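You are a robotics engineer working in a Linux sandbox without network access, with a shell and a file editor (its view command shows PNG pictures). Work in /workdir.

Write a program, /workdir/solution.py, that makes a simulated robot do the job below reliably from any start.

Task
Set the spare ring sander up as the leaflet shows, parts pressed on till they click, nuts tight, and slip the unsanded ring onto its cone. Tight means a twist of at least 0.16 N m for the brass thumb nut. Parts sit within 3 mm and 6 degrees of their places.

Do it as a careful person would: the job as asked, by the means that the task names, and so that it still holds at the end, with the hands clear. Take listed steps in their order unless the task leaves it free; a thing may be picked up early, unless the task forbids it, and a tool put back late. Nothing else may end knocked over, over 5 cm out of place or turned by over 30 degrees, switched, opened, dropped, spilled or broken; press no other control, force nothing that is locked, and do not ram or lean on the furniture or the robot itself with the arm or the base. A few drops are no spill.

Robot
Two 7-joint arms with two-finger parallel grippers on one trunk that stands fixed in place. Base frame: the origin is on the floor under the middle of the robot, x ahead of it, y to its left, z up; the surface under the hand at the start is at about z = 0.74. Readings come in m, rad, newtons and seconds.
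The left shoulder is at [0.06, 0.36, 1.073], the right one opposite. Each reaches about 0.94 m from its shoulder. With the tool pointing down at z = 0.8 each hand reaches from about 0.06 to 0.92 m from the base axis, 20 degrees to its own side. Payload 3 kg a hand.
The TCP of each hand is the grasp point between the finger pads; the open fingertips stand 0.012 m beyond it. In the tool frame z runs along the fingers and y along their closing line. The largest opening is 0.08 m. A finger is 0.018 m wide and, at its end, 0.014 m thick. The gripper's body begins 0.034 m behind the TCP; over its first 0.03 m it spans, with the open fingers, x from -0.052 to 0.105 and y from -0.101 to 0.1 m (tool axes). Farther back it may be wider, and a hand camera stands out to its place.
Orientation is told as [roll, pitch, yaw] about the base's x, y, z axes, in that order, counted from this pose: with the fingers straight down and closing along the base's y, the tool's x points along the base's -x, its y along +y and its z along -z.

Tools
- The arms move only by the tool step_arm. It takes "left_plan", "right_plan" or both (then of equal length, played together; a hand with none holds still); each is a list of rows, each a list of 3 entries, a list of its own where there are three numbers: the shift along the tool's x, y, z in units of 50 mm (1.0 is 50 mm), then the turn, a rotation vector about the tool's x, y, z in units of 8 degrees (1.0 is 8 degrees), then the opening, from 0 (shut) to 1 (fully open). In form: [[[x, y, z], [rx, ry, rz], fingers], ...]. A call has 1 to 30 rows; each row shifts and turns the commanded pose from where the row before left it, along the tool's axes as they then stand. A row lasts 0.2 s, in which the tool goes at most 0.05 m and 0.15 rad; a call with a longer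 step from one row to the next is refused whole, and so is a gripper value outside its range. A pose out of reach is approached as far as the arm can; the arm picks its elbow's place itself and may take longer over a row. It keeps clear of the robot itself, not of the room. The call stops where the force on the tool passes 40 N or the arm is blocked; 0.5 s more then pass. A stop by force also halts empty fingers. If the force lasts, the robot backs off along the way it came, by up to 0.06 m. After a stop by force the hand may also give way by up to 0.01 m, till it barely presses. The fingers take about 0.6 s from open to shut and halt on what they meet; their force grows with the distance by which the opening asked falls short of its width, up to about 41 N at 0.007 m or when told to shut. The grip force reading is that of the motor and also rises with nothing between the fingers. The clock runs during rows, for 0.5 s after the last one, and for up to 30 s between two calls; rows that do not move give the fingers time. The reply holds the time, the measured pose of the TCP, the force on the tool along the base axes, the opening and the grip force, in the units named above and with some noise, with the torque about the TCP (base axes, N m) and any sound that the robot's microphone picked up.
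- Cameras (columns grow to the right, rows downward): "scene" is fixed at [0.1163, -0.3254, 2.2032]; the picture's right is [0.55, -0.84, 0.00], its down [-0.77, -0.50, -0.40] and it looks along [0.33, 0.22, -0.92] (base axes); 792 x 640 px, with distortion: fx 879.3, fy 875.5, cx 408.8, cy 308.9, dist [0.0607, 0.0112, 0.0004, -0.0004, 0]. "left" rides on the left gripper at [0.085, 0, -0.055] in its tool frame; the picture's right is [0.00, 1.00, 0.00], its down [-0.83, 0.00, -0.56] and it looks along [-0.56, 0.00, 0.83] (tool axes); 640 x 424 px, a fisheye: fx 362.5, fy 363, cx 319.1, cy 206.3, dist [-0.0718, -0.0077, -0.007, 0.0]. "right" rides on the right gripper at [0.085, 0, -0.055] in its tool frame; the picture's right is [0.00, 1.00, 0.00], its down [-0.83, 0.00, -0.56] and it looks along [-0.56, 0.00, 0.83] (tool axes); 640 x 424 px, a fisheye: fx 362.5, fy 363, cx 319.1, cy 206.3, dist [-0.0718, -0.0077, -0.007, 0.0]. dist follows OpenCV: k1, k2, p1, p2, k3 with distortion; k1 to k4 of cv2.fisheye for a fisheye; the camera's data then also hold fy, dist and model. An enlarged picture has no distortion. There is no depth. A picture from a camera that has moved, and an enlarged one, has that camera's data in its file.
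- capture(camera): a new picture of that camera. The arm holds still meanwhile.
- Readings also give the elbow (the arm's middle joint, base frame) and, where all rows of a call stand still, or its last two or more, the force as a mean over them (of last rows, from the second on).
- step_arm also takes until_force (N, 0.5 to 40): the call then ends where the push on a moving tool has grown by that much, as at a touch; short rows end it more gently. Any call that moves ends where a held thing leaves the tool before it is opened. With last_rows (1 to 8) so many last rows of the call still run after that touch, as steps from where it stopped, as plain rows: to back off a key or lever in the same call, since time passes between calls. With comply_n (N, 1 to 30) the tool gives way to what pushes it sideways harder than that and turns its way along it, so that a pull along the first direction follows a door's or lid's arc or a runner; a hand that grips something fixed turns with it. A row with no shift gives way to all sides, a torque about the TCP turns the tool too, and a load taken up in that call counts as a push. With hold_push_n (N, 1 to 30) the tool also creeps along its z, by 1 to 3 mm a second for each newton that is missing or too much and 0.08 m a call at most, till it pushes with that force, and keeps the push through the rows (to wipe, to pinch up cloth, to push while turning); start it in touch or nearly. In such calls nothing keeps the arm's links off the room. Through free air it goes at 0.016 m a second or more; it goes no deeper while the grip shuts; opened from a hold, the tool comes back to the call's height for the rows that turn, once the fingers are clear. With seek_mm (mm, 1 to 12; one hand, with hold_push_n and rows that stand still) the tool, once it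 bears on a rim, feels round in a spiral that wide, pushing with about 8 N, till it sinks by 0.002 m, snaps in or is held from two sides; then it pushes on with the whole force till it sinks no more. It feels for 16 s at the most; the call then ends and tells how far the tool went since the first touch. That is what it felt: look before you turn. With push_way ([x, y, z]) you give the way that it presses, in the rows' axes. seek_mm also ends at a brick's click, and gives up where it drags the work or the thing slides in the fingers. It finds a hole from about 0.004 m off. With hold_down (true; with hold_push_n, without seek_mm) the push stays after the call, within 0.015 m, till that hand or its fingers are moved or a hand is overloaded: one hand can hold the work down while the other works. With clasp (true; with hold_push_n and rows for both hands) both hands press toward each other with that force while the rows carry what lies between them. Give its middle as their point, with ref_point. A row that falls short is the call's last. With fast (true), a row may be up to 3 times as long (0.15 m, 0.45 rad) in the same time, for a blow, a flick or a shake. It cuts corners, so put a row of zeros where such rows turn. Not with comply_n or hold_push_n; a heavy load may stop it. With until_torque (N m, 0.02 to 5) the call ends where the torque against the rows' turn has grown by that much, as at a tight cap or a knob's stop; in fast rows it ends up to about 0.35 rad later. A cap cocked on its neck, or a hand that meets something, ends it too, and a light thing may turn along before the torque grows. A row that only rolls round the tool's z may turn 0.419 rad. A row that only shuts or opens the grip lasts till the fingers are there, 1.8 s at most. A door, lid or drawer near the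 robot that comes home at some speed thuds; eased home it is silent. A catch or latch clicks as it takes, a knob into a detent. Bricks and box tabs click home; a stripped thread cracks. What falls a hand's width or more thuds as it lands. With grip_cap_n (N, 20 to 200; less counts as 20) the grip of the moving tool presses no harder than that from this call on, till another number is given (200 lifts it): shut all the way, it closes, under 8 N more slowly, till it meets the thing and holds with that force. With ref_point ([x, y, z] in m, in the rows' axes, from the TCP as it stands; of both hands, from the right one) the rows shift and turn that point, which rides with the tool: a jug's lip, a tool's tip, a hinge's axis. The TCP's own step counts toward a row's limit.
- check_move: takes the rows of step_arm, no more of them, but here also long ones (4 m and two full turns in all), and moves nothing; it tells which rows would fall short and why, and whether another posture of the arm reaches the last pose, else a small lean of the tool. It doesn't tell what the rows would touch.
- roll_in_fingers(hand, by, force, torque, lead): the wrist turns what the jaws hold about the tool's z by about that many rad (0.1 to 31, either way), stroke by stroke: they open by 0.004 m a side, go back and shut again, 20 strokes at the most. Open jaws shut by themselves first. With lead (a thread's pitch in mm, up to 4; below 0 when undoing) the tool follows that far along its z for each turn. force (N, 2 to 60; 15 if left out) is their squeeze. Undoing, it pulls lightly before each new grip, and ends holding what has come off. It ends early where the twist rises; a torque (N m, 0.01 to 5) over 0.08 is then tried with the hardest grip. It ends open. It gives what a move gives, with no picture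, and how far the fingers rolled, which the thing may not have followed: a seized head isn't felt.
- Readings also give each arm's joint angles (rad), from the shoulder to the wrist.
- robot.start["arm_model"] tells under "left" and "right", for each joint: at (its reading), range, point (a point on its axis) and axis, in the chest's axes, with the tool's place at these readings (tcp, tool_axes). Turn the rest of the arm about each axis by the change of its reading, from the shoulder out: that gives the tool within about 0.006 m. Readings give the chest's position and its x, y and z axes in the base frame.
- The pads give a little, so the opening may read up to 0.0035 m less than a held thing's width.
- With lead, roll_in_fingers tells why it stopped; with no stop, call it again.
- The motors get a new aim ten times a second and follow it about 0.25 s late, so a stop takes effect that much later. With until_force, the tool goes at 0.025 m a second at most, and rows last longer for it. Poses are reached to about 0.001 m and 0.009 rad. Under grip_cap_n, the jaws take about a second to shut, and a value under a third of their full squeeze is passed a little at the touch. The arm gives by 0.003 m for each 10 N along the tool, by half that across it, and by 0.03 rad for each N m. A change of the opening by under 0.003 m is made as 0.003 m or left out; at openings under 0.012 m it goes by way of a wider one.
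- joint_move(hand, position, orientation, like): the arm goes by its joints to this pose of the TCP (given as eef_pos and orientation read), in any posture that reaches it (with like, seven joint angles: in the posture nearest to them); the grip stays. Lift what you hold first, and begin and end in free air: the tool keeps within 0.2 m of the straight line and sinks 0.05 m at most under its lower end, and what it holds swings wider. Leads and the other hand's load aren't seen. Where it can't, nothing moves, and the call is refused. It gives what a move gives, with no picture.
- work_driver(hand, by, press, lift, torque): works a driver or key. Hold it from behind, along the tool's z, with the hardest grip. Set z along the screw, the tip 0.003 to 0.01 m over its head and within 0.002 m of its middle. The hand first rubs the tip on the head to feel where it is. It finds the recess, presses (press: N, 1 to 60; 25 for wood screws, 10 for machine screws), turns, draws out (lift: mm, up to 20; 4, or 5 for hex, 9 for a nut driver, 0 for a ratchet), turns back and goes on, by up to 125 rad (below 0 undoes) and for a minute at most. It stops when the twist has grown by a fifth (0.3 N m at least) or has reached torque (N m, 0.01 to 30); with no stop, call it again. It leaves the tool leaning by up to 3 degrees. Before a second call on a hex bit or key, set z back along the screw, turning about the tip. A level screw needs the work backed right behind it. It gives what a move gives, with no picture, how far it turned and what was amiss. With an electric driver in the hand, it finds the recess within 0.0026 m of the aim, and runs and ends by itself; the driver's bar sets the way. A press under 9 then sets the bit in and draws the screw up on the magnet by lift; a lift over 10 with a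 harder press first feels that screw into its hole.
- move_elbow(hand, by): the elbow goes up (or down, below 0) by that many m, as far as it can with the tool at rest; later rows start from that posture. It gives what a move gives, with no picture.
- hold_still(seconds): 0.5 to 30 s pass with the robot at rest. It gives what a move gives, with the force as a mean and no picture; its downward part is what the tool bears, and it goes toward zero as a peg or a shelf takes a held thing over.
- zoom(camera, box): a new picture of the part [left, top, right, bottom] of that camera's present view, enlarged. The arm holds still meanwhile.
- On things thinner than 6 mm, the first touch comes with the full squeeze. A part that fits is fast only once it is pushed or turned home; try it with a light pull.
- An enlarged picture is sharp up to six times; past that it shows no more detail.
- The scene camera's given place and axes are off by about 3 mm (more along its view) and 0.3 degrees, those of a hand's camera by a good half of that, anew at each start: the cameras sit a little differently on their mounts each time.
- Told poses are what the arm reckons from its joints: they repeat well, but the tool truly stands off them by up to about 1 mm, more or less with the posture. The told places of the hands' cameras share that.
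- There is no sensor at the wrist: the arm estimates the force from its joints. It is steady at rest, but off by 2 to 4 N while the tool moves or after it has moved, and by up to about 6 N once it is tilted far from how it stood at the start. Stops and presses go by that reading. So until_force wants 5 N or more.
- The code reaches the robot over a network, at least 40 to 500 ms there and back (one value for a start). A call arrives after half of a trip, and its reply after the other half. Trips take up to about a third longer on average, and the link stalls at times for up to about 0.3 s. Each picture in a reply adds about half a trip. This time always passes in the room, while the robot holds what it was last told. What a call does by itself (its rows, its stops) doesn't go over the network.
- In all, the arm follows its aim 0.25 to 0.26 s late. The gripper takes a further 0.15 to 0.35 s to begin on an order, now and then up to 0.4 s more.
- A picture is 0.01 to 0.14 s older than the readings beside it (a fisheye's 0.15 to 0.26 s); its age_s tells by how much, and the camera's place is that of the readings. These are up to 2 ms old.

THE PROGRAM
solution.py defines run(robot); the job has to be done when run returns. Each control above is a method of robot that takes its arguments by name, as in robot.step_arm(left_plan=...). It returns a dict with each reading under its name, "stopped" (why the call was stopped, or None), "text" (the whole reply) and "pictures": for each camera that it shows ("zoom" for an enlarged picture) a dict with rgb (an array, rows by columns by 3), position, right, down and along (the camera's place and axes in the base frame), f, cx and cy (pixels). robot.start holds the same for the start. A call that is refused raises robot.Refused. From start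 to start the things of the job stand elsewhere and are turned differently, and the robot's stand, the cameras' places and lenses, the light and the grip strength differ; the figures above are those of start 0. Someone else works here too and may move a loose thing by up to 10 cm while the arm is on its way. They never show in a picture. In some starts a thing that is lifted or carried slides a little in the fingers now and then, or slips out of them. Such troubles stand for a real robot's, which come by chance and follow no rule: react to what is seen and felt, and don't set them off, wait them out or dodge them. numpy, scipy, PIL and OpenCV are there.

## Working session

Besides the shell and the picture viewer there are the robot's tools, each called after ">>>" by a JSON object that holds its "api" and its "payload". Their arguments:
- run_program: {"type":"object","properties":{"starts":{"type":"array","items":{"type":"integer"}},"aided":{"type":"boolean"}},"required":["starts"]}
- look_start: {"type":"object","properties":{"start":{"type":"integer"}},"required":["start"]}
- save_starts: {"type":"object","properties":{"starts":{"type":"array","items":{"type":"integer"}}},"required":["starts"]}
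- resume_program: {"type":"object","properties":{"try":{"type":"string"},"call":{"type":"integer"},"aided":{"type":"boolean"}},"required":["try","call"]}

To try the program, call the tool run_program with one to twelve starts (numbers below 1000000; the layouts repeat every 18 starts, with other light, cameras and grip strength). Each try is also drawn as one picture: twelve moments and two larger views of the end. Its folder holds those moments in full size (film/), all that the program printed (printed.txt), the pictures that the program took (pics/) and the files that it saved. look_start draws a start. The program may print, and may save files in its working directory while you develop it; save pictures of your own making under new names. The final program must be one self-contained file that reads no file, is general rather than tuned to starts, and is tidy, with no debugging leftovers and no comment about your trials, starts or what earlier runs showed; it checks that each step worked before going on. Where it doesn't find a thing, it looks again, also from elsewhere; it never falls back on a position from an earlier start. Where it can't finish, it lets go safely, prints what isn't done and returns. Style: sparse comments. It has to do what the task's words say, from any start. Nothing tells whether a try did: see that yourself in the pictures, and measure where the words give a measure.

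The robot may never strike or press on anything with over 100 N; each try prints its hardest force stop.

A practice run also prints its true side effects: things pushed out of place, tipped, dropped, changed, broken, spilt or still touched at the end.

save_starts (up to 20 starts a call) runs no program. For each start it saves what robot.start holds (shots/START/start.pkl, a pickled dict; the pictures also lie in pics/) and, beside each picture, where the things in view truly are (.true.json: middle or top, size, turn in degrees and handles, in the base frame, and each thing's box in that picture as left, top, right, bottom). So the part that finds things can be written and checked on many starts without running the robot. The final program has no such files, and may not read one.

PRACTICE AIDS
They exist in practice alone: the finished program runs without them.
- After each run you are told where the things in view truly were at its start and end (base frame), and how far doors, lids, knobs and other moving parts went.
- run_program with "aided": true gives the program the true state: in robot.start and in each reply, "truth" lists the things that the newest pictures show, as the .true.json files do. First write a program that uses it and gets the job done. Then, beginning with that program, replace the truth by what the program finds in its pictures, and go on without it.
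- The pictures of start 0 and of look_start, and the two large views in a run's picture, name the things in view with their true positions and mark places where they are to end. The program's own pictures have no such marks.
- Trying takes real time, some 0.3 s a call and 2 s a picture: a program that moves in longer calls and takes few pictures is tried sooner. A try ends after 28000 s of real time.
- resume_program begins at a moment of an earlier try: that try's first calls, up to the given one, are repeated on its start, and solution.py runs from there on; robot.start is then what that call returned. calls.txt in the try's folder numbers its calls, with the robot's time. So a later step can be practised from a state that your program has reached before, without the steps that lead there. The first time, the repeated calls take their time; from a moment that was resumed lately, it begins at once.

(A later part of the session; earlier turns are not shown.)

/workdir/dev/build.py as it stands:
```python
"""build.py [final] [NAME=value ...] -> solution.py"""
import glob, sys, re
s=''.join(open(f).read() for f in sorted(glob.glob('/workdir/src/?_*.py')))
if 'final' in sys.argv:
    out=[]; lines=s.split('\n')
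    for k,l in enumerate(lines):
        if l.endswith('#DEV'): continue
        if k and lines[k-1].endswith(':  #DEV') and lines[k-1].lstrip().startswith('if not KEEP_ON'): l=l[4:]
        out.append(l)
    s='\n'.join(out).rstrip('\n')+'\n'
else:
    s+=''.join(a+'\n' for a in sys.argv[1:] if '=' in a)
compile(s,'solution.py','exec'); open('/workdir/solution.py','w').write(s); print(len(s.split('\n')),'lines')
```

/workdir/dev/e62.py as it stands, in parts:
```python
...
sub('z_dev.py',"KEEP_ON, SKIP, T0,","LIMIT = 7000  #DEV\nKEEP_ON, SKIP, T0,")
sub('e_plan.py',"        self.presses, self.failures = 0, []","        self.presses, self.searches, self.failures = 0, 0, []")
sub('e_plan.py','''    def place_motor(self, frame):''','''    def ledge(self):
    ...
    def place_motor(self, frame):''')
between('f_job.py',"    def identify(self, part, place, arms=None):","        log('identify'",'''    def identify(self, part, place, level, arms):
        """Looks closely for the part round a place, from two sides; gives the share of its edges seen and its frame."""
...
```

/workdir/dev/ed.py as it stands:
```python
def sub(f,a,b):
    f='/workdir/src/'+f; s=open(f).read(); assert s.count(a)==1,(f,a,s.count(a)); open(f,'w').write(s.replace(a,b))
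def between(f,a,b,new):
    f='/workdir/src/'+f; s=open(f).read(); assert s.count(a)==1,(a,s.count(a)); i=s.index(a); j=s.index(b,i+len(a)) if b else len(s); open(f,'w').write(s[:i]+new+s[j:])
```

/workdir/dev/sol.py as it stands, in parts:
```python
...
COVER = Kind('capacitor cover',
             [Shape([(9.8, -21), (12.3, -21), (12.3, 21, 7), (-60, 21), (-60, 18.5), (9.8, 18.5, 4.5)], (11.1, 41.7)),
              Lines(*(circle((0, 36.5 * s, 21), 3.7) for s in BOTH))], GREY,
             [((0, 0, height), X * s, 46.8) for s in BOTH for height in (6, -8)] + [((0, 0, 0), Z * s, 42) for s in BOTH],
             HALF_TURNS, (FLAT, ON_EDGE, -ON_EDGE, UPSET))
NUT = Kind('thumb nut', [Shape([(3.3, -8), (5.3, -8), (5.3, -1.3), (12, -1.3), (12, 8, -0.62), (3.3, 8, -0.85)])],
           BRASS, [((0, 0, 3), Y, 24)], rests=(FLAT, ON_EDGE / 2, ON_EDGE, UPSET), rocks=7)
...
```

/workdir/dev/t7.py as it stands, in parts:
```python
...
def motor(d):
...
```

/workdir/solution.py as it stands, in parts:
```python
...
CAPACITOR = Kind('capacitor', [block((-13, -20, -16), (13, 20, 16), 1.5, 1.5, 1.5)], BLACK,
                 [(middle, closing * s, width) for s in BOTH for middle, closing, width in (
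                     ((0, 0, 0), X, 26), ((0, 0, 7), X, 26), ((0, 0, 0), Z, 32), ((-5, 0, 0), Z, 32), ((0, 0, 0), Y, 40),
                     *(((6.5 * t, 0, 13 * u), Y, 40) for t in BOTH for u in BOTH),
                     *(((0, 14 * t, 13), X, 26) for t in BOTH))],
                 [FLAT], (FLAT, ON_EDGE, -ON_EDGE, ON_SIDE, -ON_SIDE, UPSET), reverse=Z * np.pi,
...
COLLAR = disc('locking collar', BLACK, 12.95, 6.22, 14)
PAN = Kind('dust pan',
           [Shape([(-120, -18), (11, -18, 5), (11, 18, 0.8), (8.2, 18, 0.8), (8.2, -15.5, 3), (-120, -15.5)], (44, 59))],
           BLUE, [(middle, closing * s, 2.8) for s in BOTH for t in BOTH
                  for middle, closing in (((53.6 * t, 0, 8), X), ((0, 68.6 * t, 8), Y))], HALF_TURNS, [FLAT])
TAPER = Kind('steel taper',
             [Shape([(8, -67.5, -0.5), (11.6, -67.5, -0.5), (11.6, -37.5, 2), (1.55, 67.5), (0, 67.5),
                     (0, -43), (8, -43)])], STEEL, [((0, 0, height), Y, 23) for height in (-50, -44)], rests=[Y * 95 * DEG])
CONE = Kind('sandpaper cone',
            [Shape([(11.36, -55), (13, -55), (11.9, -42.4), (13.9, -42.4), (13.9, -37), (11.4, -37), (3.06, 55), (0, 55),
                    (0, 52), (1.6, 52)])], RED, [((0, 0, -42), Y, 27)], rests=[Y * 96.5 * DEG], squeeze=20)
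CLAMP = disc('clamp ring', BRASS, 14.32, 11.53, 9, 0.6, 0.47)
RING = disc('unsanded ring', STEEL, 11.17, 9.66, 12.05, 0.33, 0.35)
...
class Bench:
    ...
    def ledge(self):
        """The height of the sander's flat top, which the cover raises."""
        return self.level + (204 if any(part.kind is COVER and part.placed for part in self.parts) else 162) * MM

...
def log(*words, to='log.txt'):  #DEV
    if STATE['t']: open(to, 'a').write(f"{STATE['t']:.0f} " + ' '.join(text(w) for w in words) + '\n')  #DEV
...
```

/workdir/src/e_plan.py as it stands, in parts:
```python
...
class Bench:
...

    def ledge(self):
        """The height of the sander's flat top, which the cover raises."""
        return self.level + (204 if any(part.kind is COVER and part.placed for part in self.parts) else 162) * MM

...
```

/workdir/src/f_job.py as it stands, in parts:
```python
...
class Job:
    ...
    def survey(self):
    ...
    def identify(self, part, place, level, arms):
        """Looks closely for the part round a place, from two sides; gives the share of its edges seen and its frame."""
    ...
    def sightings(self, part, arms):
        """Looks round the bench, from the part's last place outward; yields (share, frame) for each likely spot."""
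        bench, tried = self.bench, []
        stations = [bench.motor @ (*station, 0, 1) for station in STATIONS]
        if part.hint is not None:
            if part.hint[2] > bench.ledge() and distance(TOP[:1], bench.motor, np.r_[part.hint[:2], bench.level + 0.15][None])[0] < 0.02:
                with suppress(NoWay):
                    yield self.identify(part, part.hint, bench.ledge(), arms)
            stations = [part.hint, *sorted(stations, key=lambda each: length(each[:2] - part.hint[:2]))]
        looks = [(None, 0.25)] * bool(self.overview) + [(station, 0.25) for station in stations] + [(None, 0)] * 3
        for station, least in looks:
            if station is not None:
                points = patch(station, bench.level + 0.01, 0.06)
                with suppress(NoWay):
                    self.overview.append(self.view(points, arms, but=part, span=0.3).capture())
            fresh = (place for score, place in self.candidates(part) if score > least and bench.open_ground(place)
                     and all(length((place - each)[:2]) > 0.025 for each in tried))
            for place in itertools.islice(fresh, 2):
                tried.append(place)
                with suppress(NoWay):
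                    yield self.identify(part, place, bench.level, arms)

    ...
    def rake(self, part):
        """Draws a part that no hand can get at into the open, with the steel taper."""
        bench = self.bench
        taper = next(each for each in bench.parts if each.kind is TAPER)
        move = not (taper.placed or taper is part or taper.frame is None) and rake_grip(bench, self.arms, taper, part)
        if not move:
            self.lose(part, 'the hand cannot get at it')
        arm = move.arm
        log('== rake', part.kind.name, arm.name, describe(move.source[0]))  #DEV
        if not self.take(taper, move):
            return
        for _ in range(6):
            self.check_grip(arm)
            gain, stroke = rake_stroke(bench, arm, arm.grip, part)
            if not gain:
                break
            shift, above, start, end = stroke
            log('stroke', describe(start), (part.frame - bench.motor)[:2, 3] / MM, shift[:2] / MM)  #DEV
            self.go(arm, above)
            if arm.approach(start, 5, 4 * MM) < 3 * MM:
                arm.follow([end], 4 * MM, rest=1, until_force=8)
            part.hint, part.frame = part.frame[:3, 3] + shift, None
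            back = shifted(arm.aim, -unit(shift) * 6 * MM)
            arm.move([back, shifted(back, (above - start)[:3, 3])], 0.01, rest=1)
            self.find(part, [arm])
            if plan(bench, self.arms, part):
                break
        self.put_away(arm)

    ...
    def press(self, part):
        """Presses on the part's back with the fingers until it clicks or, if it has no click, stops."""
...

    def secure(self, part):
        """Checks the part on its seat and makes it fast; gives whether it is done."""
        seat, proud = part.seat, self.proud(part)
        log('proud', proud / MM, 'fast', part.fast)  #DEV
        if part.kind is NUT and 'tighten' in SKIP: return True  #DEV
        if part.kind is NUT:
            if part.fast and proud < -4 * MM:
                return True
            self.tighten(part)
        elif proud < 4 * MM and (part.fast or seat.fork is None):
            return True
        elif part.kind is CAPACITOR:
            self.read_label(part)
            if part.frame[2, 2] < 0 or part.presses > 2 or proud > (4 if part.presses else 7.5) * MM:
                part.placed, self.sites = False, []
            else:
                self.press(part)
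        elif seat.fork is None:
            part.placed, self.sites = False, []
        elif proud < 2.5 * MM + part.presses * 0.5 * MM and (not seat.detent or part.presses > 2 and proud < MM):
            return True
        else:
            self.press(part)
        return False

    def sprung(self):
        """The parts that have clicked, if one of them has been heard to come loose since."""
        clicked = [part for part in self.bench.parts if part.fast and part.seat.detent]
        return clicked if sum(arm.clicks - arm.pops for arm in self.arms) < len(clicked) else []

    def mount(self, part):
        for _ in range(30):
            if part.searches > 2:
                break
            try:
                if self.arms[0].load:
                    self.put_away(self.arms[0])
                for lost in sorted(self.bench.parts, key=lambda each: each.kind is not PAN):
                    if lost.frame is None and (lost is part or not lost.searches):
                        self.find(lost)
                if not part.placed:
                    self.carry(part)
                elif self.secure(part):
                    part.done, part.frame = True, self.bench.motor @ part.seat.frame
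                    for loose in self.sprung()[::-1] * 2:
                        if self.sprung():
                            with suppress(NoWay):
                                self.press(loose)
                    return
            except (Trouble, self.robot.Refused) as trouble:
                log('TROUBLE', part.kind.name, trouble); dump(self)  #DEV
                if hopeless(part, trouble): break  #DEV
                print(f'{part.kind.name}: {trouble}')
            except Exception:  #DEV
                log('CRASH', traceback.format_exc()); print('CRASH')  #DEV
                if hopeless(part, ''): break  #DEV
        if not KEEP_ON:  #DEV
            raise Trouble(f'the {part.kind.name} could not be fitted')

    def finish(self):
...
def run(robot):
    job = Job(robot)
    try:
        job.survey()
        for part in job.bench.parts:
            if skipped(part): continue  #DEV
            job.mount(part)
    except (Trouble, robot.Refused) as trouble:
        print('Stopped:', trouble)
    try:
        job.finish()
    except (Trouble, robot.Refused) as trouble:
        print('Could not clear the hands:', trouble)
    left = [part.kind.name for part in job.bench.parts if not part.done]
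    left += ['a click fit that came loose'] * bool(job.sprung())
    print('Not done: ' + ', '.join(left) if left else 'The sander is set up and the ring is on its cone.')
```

```bash
cd /workdir; awk '$1>=255' runs/023_start43/log.txt | grep "==\|INJ\|HEARD\|TROUBLE\|proud\|label\|identify\|STOPPED\|slid" | cut -c1-130 | head -70
```

```text
255 STOPPED stopped in row 3 (left hand): it sank and bears again, or is held from two sides; the commanded pose is now the measur
274 proud -0.22 fast False
286 label [0.18 0.40 0 0]
286 INJECT after read True -1.00
286 == carry capacitor right 89/1 > 90/-0 False 0.50
324 HEARD [heard: thud]
324 STOPPED stopped in row 4 (right hand): the held thing left the tool; the commanded pose is now the measured one
324 TROUBLE capacitor it slipped out of the fingers
324 == find capacitor
331 identify [736.8 49.1 977.4] share 0.70 [736.6 50.0 917.7] up [-0.00 0.00 1.00]
349 identify [644.6 187.3 762.0] share 0.93 [647.1 183.3 754.6] up [-0.00 0.00 1.00]
360 label [0.20 0.47 0 0]
360 == carry capacitor right 1/-20 > 120/60 False 3.13
387 == carry capacitor right -60/50 > 120/-30 False 1.89
425 == carry capacitor left 30/15 > -90/15 True 0.71
477 HEARD [heard: snap]
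482 proud -2.06 fast True
482 == carry locking collar left -90/0 > -90/0 True 0.19
522 HEARD [heard: snap]
526 proud -0.25 fast True
526 == carry dust pan right 16/-0 > 90/-0 True 0.50
568 proud 0.36 fast False
568 == carry steel taper right 90/-10 > 90/-10 True 0.94
582 TROUBLE steel taper it is not where it was
582 == find steel taper
592 identify [562.7 -26.4 759.2] share 0.40 [532.2 -37.8 747.5] up [-1.00 -0.00 -0.09]
603 identify [494.6 -196.7 757.2] share 0.77 [495.3 -196.1 751.3] up [-1.00 0.00 0.01]
603 == carry steel taper right 40/24 > -87/24/-15 True 1.04
656 HEARD [heard: snap]
661 proud 0.50 fast True
661 == carry sandpaper cone right 90/5 > 90/5 True 0.52
699 proud 2.22 fast False
699 == press right 90/0
714 HEARD [heard: snap]
718 proud 0.53 fast True
718 == carry clamp ring right 90/10 > 90/10 True 0.81
760 HEARD [heard: snap]
764 proud 1.34 fast True
764 == carry unsanded ring right 90/10 > 90/10 True 1.85
802 proud 0.40 fast False
810 INJECT pull [0.40 3.40 1.30] 0
812 INJECT pull [1.60 6.00 1.30] 0
813 INJECT pull [-0.30 8.30 1.40] 0
814 INJECT pull [0.40 10.4 1.20] 0
816 INJECT pull [1.80 10.0 1.50] 0
818 INJECT pull [1.90 10.5 1.00] 0
819 INJECT pull [2.70 13.0 1.10] 0
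820 INJECT pull [1.80 14.0 1.30] 0
```

```bash
cd /workdir/dev; export OMP_NUM_THREADS=1 OPENBLAS_NUM_THREADS=1; python - <<'E'
from ed import *
sub('f_job.py',"""                    yield self.identify(part, part.hint, bench.ledge(), arms)
""","""                    share, frame = self.identify(part, part.hint, bench.ledge(), arms)
                    yield share - 0.15, frame  # the sander's own edges lie close by
""")
E
cat > x4.py <<'E'

def run(robot):
    job=Job(robot); job.survey(); b=job.bench
    for p in b.parts:
        if p.kind in (CAPACITOR,COLLAR,PAN,TAPER,CONE,CLAMP,RING):
            p.frame=b.motor@p.seat.frame; p.site=b.motor; p.placed=p.done=True; p.fast=bool(p.seat.detent)
    b.parts[1].frame=b.motor@b.parts[1].seat.frame; b.parts[2].frame=b.motor@b.parts[2].seat.frame;b.parts[3].frame=b.motor@b.parts[3].seat.frame
    job.arms[0].clicks=4
    for loose in job.sprung()[::-1]:
        log('AGAIN',loose.kind.name)
        try: job.press(loose)
        except NoWay: log('noway')
    job.finish()
E
python build.py "KEEP_ON=True" "LIMIT=1500"; cat x4.py >> ../solution.py; tail -3 ../runs/023_start43/calls.txt | cut -c1-150
```

```text
1866 lines
358 824.2 s step_arm
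359 828.6 s step_arm
360 829.7 s step_arm
```

>>> {"api": "resume_program", "payload": {"try": "023_start43", "call": 360, "aided": true}}

```text
start 43: the program crashed; ended at 830 s after 0 calls; force stops 0; side effects: none; picture: runs/024_start43/film.png
truly, at the start (base frame, m): blue dust pan middle [0.651, -0.474, 0.758], turned -164.0 degrees; unsanded ring middle [0.562, -0.33, 0.759], turned 90.0 degrees; steel flange middle [0.562, 0.17, 0.765], turned -90.0 degrees; emery drum middle [0.562, 0.355, 0.774], turned -90.0 degrees; hard felt wheel middle [0.562, 0.23, 0.772], turned -90.0 degrees; steel flange middle [0.562, 0.295, 0.765], turned -90.0 degrees; capacitor cover middle [0.735, 0.466, 0.761], turned -140.0 degrees; steel taper middle [0.562, -0.027, 0.76], turned -118.0 degrees; sandpaper cone middle [0.562, -0.18, 0.761], turned 90.0 degrees; brass clamp ring middle [0.562, -0.275, 0.762], turned -180.0 degrees; black locking collar middle [0.562, 0.105, 0.761], turned 0.0 degrees; black capacitor middle [0.823, 0.304, 0.753], turned -154.0 degrees; brass thumb nut middle [0.738, 0.311, 0.748], turned -46.0 degrees; brass thumb nut middle [0.673, 0.182, 0.748], turned -178.0 degrees
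truly, at the end (base frame, m): blue dust pan middle [0.737, -0.144, 0.758], turned -90.0 degrees; unsanded ring middle [0.737, -0.126, 0.828], turned 101.0 degrees; steel flange middle [0.562, 0.17, 0.765], turned -90.0 degrees; emery drum middle [0.562, 0.355, 0.774], turned -90.0 degrees; hard felt wheel middle [0.562, 0.23, 0.772], turned -90.0 degrees; steel flange middle [0.562, 0.295, 0.765], turned -90.0 degrees; capacitor cover middle [0.735, 0.466, 0.761], turned -140.0 degrees; steel taper middle [0.737, -0.116, 0.828], turned -180.0 degrees; sandpaper cone middle [0.737, -0.139, 0.828], turned 157.0 degrees; brass clamp ring middle [0.737, -0.106, 0.828], turned 178.0 degrees; black locking collar middle [0.737, 0.224, 0.828], turned -180.0 degrees; black capacitor middle [0.737, 0.051, 0.919], turned 90.0 degrees; brass thumb nut middle [0.738, 0.311, 0.748], turned -46.0 degrees; brass thumb nut middle [0.673, 0.182, 0.748], turned -178.0 degrees; large plain band middle [0.552, 0.624, 0.745], turned -50.0 degrees
Traceback (most recent call last):
  File "solution.py", line 1868, in run
    job=Job(robot); job.survey(); b=job.bench
  File "solution.py", line 1324, in __init__
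    self.arms = [Arm(robot, 'right'), Arm(robot, 'left')]  # the one at work comes first
                 ~~~^^^^^^^^^^^^^^^^
  File "solution.py", line 792, in __init__
    self.shoulder, self.lens = SHOULDER * (1, self.side, 1), Picture(robot.start['pictures'][name])
                                                                     ~~~~~~~~~~~~~~~~~~~~~~~^^^^^^
KeyError: 'right'
```

```bash
cd /workdir/dev; sed -i "s/^    job=Job(robot); job.survey()/    robot.start['pictures']={k:robot.capture(camera=k)['pictures'][k] for k in ('left','right')}\n    job=Job(robot); job.survey()/" x4.py; python build.py "KEEP_ON=True" "LIMIT=1500"; cat x4.py >> ../solution.py
```

```text
1866 lines
```

>>> {"api": "resume_program", "payload": {"try": "023_start43", "call": 360, "aided": true}}

```text
start 43: the program ran to its end; ended at 1076 s after 120 calls; force stops 0; side effects: none; picture: runs/025_start43/film.png
truly, at the start (base frame, m): blue dust pan middle [0.651, -0.474, 0.758], turned -164.0 degrees; unsanded ring middle [0.562, -0.33, 0.759], turned 90.0 degrees; steel flange middle [0.562, 0.17, 0.765], turned -90.0 degrees; emery drum middle [0.562, 0.355, 0.774], turned -90.0 degrees; hard felt wheel middle [0.562, 0.23, 0.772], turned -90.0 degrees; steel flange middle [0.562, 0.295, 0.765], turned -90.0 degrees; capacitor cover middle [0.735, 0.466, 0.761], turned -140.0 degrees; steel taper middle [0.562, -0.027, 0.76], turned -118.0 degrees; sandpaper cone middle [0.562, -0.18, 0.761], turned 90.0 degrees; brass clamp ring middle [0.562, -0.275, 0.762], turned -180.0 degrees; black locking collar middle [0.562, 0.105, 0.761], turned 0.0 degrees; black capacitor middle [0.823, 0.304, 0.753], turned -154.0 degrees; brass thumb nut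 middle [0.738, 0.311, 0.748], turned -46.0 degrees; brass thumb nut middle [0.673, 0.182, 0.748], turned -178.0 degrees
truly, at the end (base frame, m): blue dust pan middle [0.737, -0.144, 0.758], turned -90.0 degrees; unsanded ring middle [0.737, -0.133, 0.827], turned 172.0 degrees; steel flange middle [0.562, 0.17, 0.765], turned -90.0 degrees; emery drum middle [0.562, 0.355, 0.774], turned -90.0 degrees; hard felt wheel middle [0.562, 0.23, 0.772], turned -90.0 degrees; steel flange middle [0.562, 0.295, 0.765], turned -90.0 degrees; capacitor cover middle [0.735, 0.466, 0.761], turned -140.0 degrees; steel taper middle [0.737, -0.116, 0.828], turned -180.0 degrees; sandpaper cone middle [0.737, -0.139, 0.828], turned 165.0 degrees; brass clamp ring middle [0.737, -0.106, 0.828], turned 178.0 degrees; black locking collar middle [0.737, 0.224, 0.828], turned -180.0 degrees; black capacitor middle [0.737, 0.05, 0.918], turned 90.0 degrees; brass thumb nut middle [0.738, 0.311, 0.748], turned -46.0 degrees; brass thumb nut middle [0.673, 0.182, 0.748], turned -178.0 degrees; large plain band middle [0.552, 0.624, 0.745], turned -50.0 degrees
```

```bash
cd /workdir; grep -v "fit MOTOR\|LEAFLET" runs/025_start43/log.txt | awk '/AGAIN/{f=1} f' | cut -c1-140 | grep -v "push \(7\|11\|15\|19\|23\|27\|31\) " | head -50; grep -h "fit .*true-est\|truth" runs/025_start43/log.txt | tail -2
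```

```text
890 AGAIN clamp ring
890 == press right 90/0
905 approach left 7.25 side [0.28 -0.00 0.40] of 6 F [-0.60 0.20 1.20] True
907 approach left 7.25 side [-0.00 -0.00 -0.00] of 6 F [-0.30 0.80 0.80] True
922 push 35 F [1.10 -33.3 0.10] went [0.00 0.20 0.20] aim [-4.23 20.0 1.50]
923 push 35 F [-0.50 -36.0 0.70] went [0.00 0.20 0.20] aim [-4.13 20.7 1.60]
925 push 35 F [-2.00 -35.0 1.00] went [0.00 0.20 0.20] aim [-4.13 20.3 1.70]
929 AGAIN sandpaper cone
929 == press right 90/0
934 approach left 7.06 side [0.56 -0.00 0.10] of 6 F [-1.10 -0.10 -0.60] True
936 approach left 7.06 side [0.20 0.00 -0.10] of 6 F [-1.50 -0.70 -0.30] True
952 push 35 F [-0.10 -33.3 1.00] went [-0.30 2.20 0.10] aim [-1.63 19.7 2.00]
953 push 35 F [-1.20 -34.6 -0.30] went [-0.10 2.20 0.30] aim [-1.73 20.5 2.20]
955 push 35 F [0.30 -33.7 0.50] went [-0.30 2.20 0.20] aim [-1.83 20.7 1.90]
957 off [0.10 -1.90 -0.30] 0.20
959 off [-0.73 2.20 -0.20] 0.24
959 AGAIN steel taper
959 == press right 90/0
964 approach left 17.4 side [0.64 0.00 0.85] of 6 F [-0.40 -2.10 1.10] True
966 approach left 17.5 side [-0.20 -0.00 -0.10] of 6 F [-0.30 -1.30 1.20] True
981 push 35 F [-0.20 -34.2 0.10] went [0.00 2.10 -0.10] aim [-2.23 19.9 1.50]
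983 push 35 F [-0.30 -34.2 0.00] went [0.00 2.10 -0.20] aim [-2.33 20.3 1.70]
984 push 35 F [0.30 -35.5 0.20] went [-0.10 2.20 -0.20] aim [-2.33 20.6 1.80]
987 off [0.00 -2.10 -0.10] 0.34
989 off [-0.10 2.40 -0.60] 0.41
989 AGAIN locking collar
989 == press left -90/0
993 off [-2.80 3.25 0.12] 0.31
1000 off [-1.28 -1.35 -0.24] 0.36
1003 approach left 3.65 side [0.00 0.00 0.38] of 6 F [0.90 1.90 0.70] True
1005 approach left 3.65 side [-0.00 0.00 -0.00] of 6 F [1.40 2.20 0.60] True
1020 push 35 F [-0.30 34.3 1.00] went [-0.20 -0.20 0.10] aim [-1.57 -19.8 1.20]
1022 push 35 F [-0.30 34.3 0.80] went [-0.20 -0.20 0.10] aim [-1.47 -20.1 1.60]
1023 push 35 F [0.50 34.1 -1.00] went [-0.20 -0.20 0.10] aim [-1.37 -20.4 1.90]
1028 AGAIN capacitor
1028 == press right 90/0
1032 off [-0.86 -1.35 0.15] 0.23
1041 off [-0.91 -0.13 -3.07] 0.60
1044 approach left 4.77 side [-0.18 0.24 -0.00] of 6 F [-1.60 0.30 1.90] True
1046 approach left 4.77 side [-0.10 -0.00 -0.00] of 6 F [-1.80 0.50 1.70] True
1062 push 35 F [-0.50 -0.80 32.4] went [0.40 -0.50 -0.70] aim [-3.00 -0.70 -23.3]
1064 push 35 F [-1.20 -1.20 35.3] went [0.40 -0.50 -0.70] aim [-3.40 -0.70 -24.5]
1065 push 35 F [3.80 0.10 34.6] went [0.30 -0.50 -0.70] aim [-3.70 -0.71 -24.4]
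1075 off [-0.91 0.49 -1.38] 0.35
```

```bash
cd /workdir/dev; export OMP_NUM_THREADS=1 OPENBLAS_NUM_THREADS=1; python - <<'E'
from ed import *
between('f_job.py',"    def sprung(self):","    def mount",'')
sub('f_job.py','''    def secure(self, part):
''','''    def sprung(self):
        """Whether a click fit has been heard to come loose and has not clicked again."""
        clicked = sum(part.fast for part in self.bench.parts if part.seat.detent)
        return sum(arm.clicks - arm.pops for arm in self.arms) < clicked

    def secure(self, part):
''')
sub('f_job.py','''        if part.kind is NUT:
            if part.fast and proud''','''        bearer = self.bench.part(CONE) if part.kind is RING else part
        if self.sprung() and bearer.seat.detent and bearer.presses < 5:
            self.press(bearer)
        elif part.kind is NUT:
            if part.fast and proud''')
sub('f_job.py','''                    for loose in self.sprung()[::-1] * 2:
                        if self.sprung():
                            with suppress(NoWay):
                                self.press(loose)
''','')
sub('f_job.py',"* bool(job.sprung())","* job.sprung()")
sub('f_job.py',"        taper = next(each for each in bench.parts if each.kind is TAPER)\n","        taper = bench.part(TAPER)\n")
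sub('e_plan.py','''    def ledge(self):''','''    def part(self, kind):
        return next(part for part in self.parts if part.kind is kind)

    def ledge(self):''')
sub('e_plan.py',"any(part.kind is COVER and part.placed for part in self.parts)","self.part(COVER).placed")
E
timeout 500 python mock.py 7 2>&1 | tail -3; grep -c CRASH /tmp/log.txt; sed -n '/def sprung/,$p' ../src/f_job.py | grep -v "#DEV"
```

```text
7 done [1, 1, 1, 1, 1, 1, 1, 1, 1, 1, 1, 1, 1, 1] sim 929 calls 277 pics 92 cpu 71
0
    def sprung(self):
        """Whether a click fit has been heard to come loose and has not clicked again."""
        clicked = sum(part.fast for part in self.bench.parts if part.seat.detent)
        return sum(arm.clicks - arm.pops for arm in self.arms) < clicked

    def secure(self, part):
        """Checks the part on its seat and makes it fast; gives whether it is done."""
        seat, proud = part.seat, self.proud(part)
        bearer = self.bench.part(CONE) if part.kind is RING else part
        if self.sprung() and bearer.seat.detent and bearer.presses < 5:
            self.press(bearer)
        elif part.kind is NUT:
            if part.fast and proud < -4 * MM:
                return True
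            self.tighten(part)
        elif proud < 4 * MM and (part.fast or seat.fork is None):
            return True
        elif part.kind is CAPACITOR:
            self.read_label(part)
            if part.frame[2, 2] < 0 or part.presses > 2 or proud > (4 if part.presses else 7.5) * MM:
                part.placed, self.sites = False, []
            else:
                self.press(part)
        elif seat.fork is None:
            part.placed, self.sites = False, []
        elif proud < 2.5 * MM + part.presses * 0.5 * MM and (not seat.detent or part.presses > 2 and proud < MM):
            return True
        else:
            self.press(part)
        return False

    def mount(self, part):
        for _ in range(30):
            if part.searches > 2:
                break
            try:
                if self.arms[0].load:
                    self.put_away(self.arms[0])
                for lost in sorted(self.bench.parts, key=lambda each: each.kind is not PAN):
                    if lost.frame is None and (lost is part or not lost.searches):
                        self.find(lost)
                if not part.placed:
                    self.carry(part)
                elif self.secure(part):
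                    part.done, part.frame = True, self.bench.motor @ part.seat.frame
                    return
            except (Trouble, self.robot.Refused) as trouble:
                print(f'{part.kind.name}: {trouble}')
            raise Trouble(f'the {part.kind.name} could not be fitted')

    def finish(self):
        for arm in self.arms:
            for _ in range(3):
                if arm.load:
                    with suppress(Trouble):
                        self.put_away(arm)
            self.park(arm)


def run(robot):
    job = Job(robot)
    try:
        job.survey()
        for part in job.bench.parts:
            job.mount(part)
    except (Trouble, robot.Refused) as trouble:
        print('Stopped:', trouble)
    try:
        job.finish()
    except (Trouble, robot.Refused) as trouble:
        print('Could not clear the hands:', trouble)
    left = [part.kind.name for part in job.bench.parts if not part.done]
    left += ['a click fit that came loose'] * job.sprung()
    print('Not done: ' + ', '.join(left) if left else 'The sander is set up and the ring is on its cone.')
```

```bash
cd /workdir; for d in runs/019_*; do tail -3 $d/calls.log | grep -o "W [0-9]*" | tail -1; done | tr '\n' ' '; cd dev; python build.py "KEEP_ON=False" "LIMIT=8000"; rm -rf ../src_026; cp -r ../src ../src_026
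```

```text
W 3190 W 3471 W 4079 W 3171 W 1528 W 4282 W 2973 W 4747 W 4229 W 3234 W 3768 W 3760 1868 lines
```

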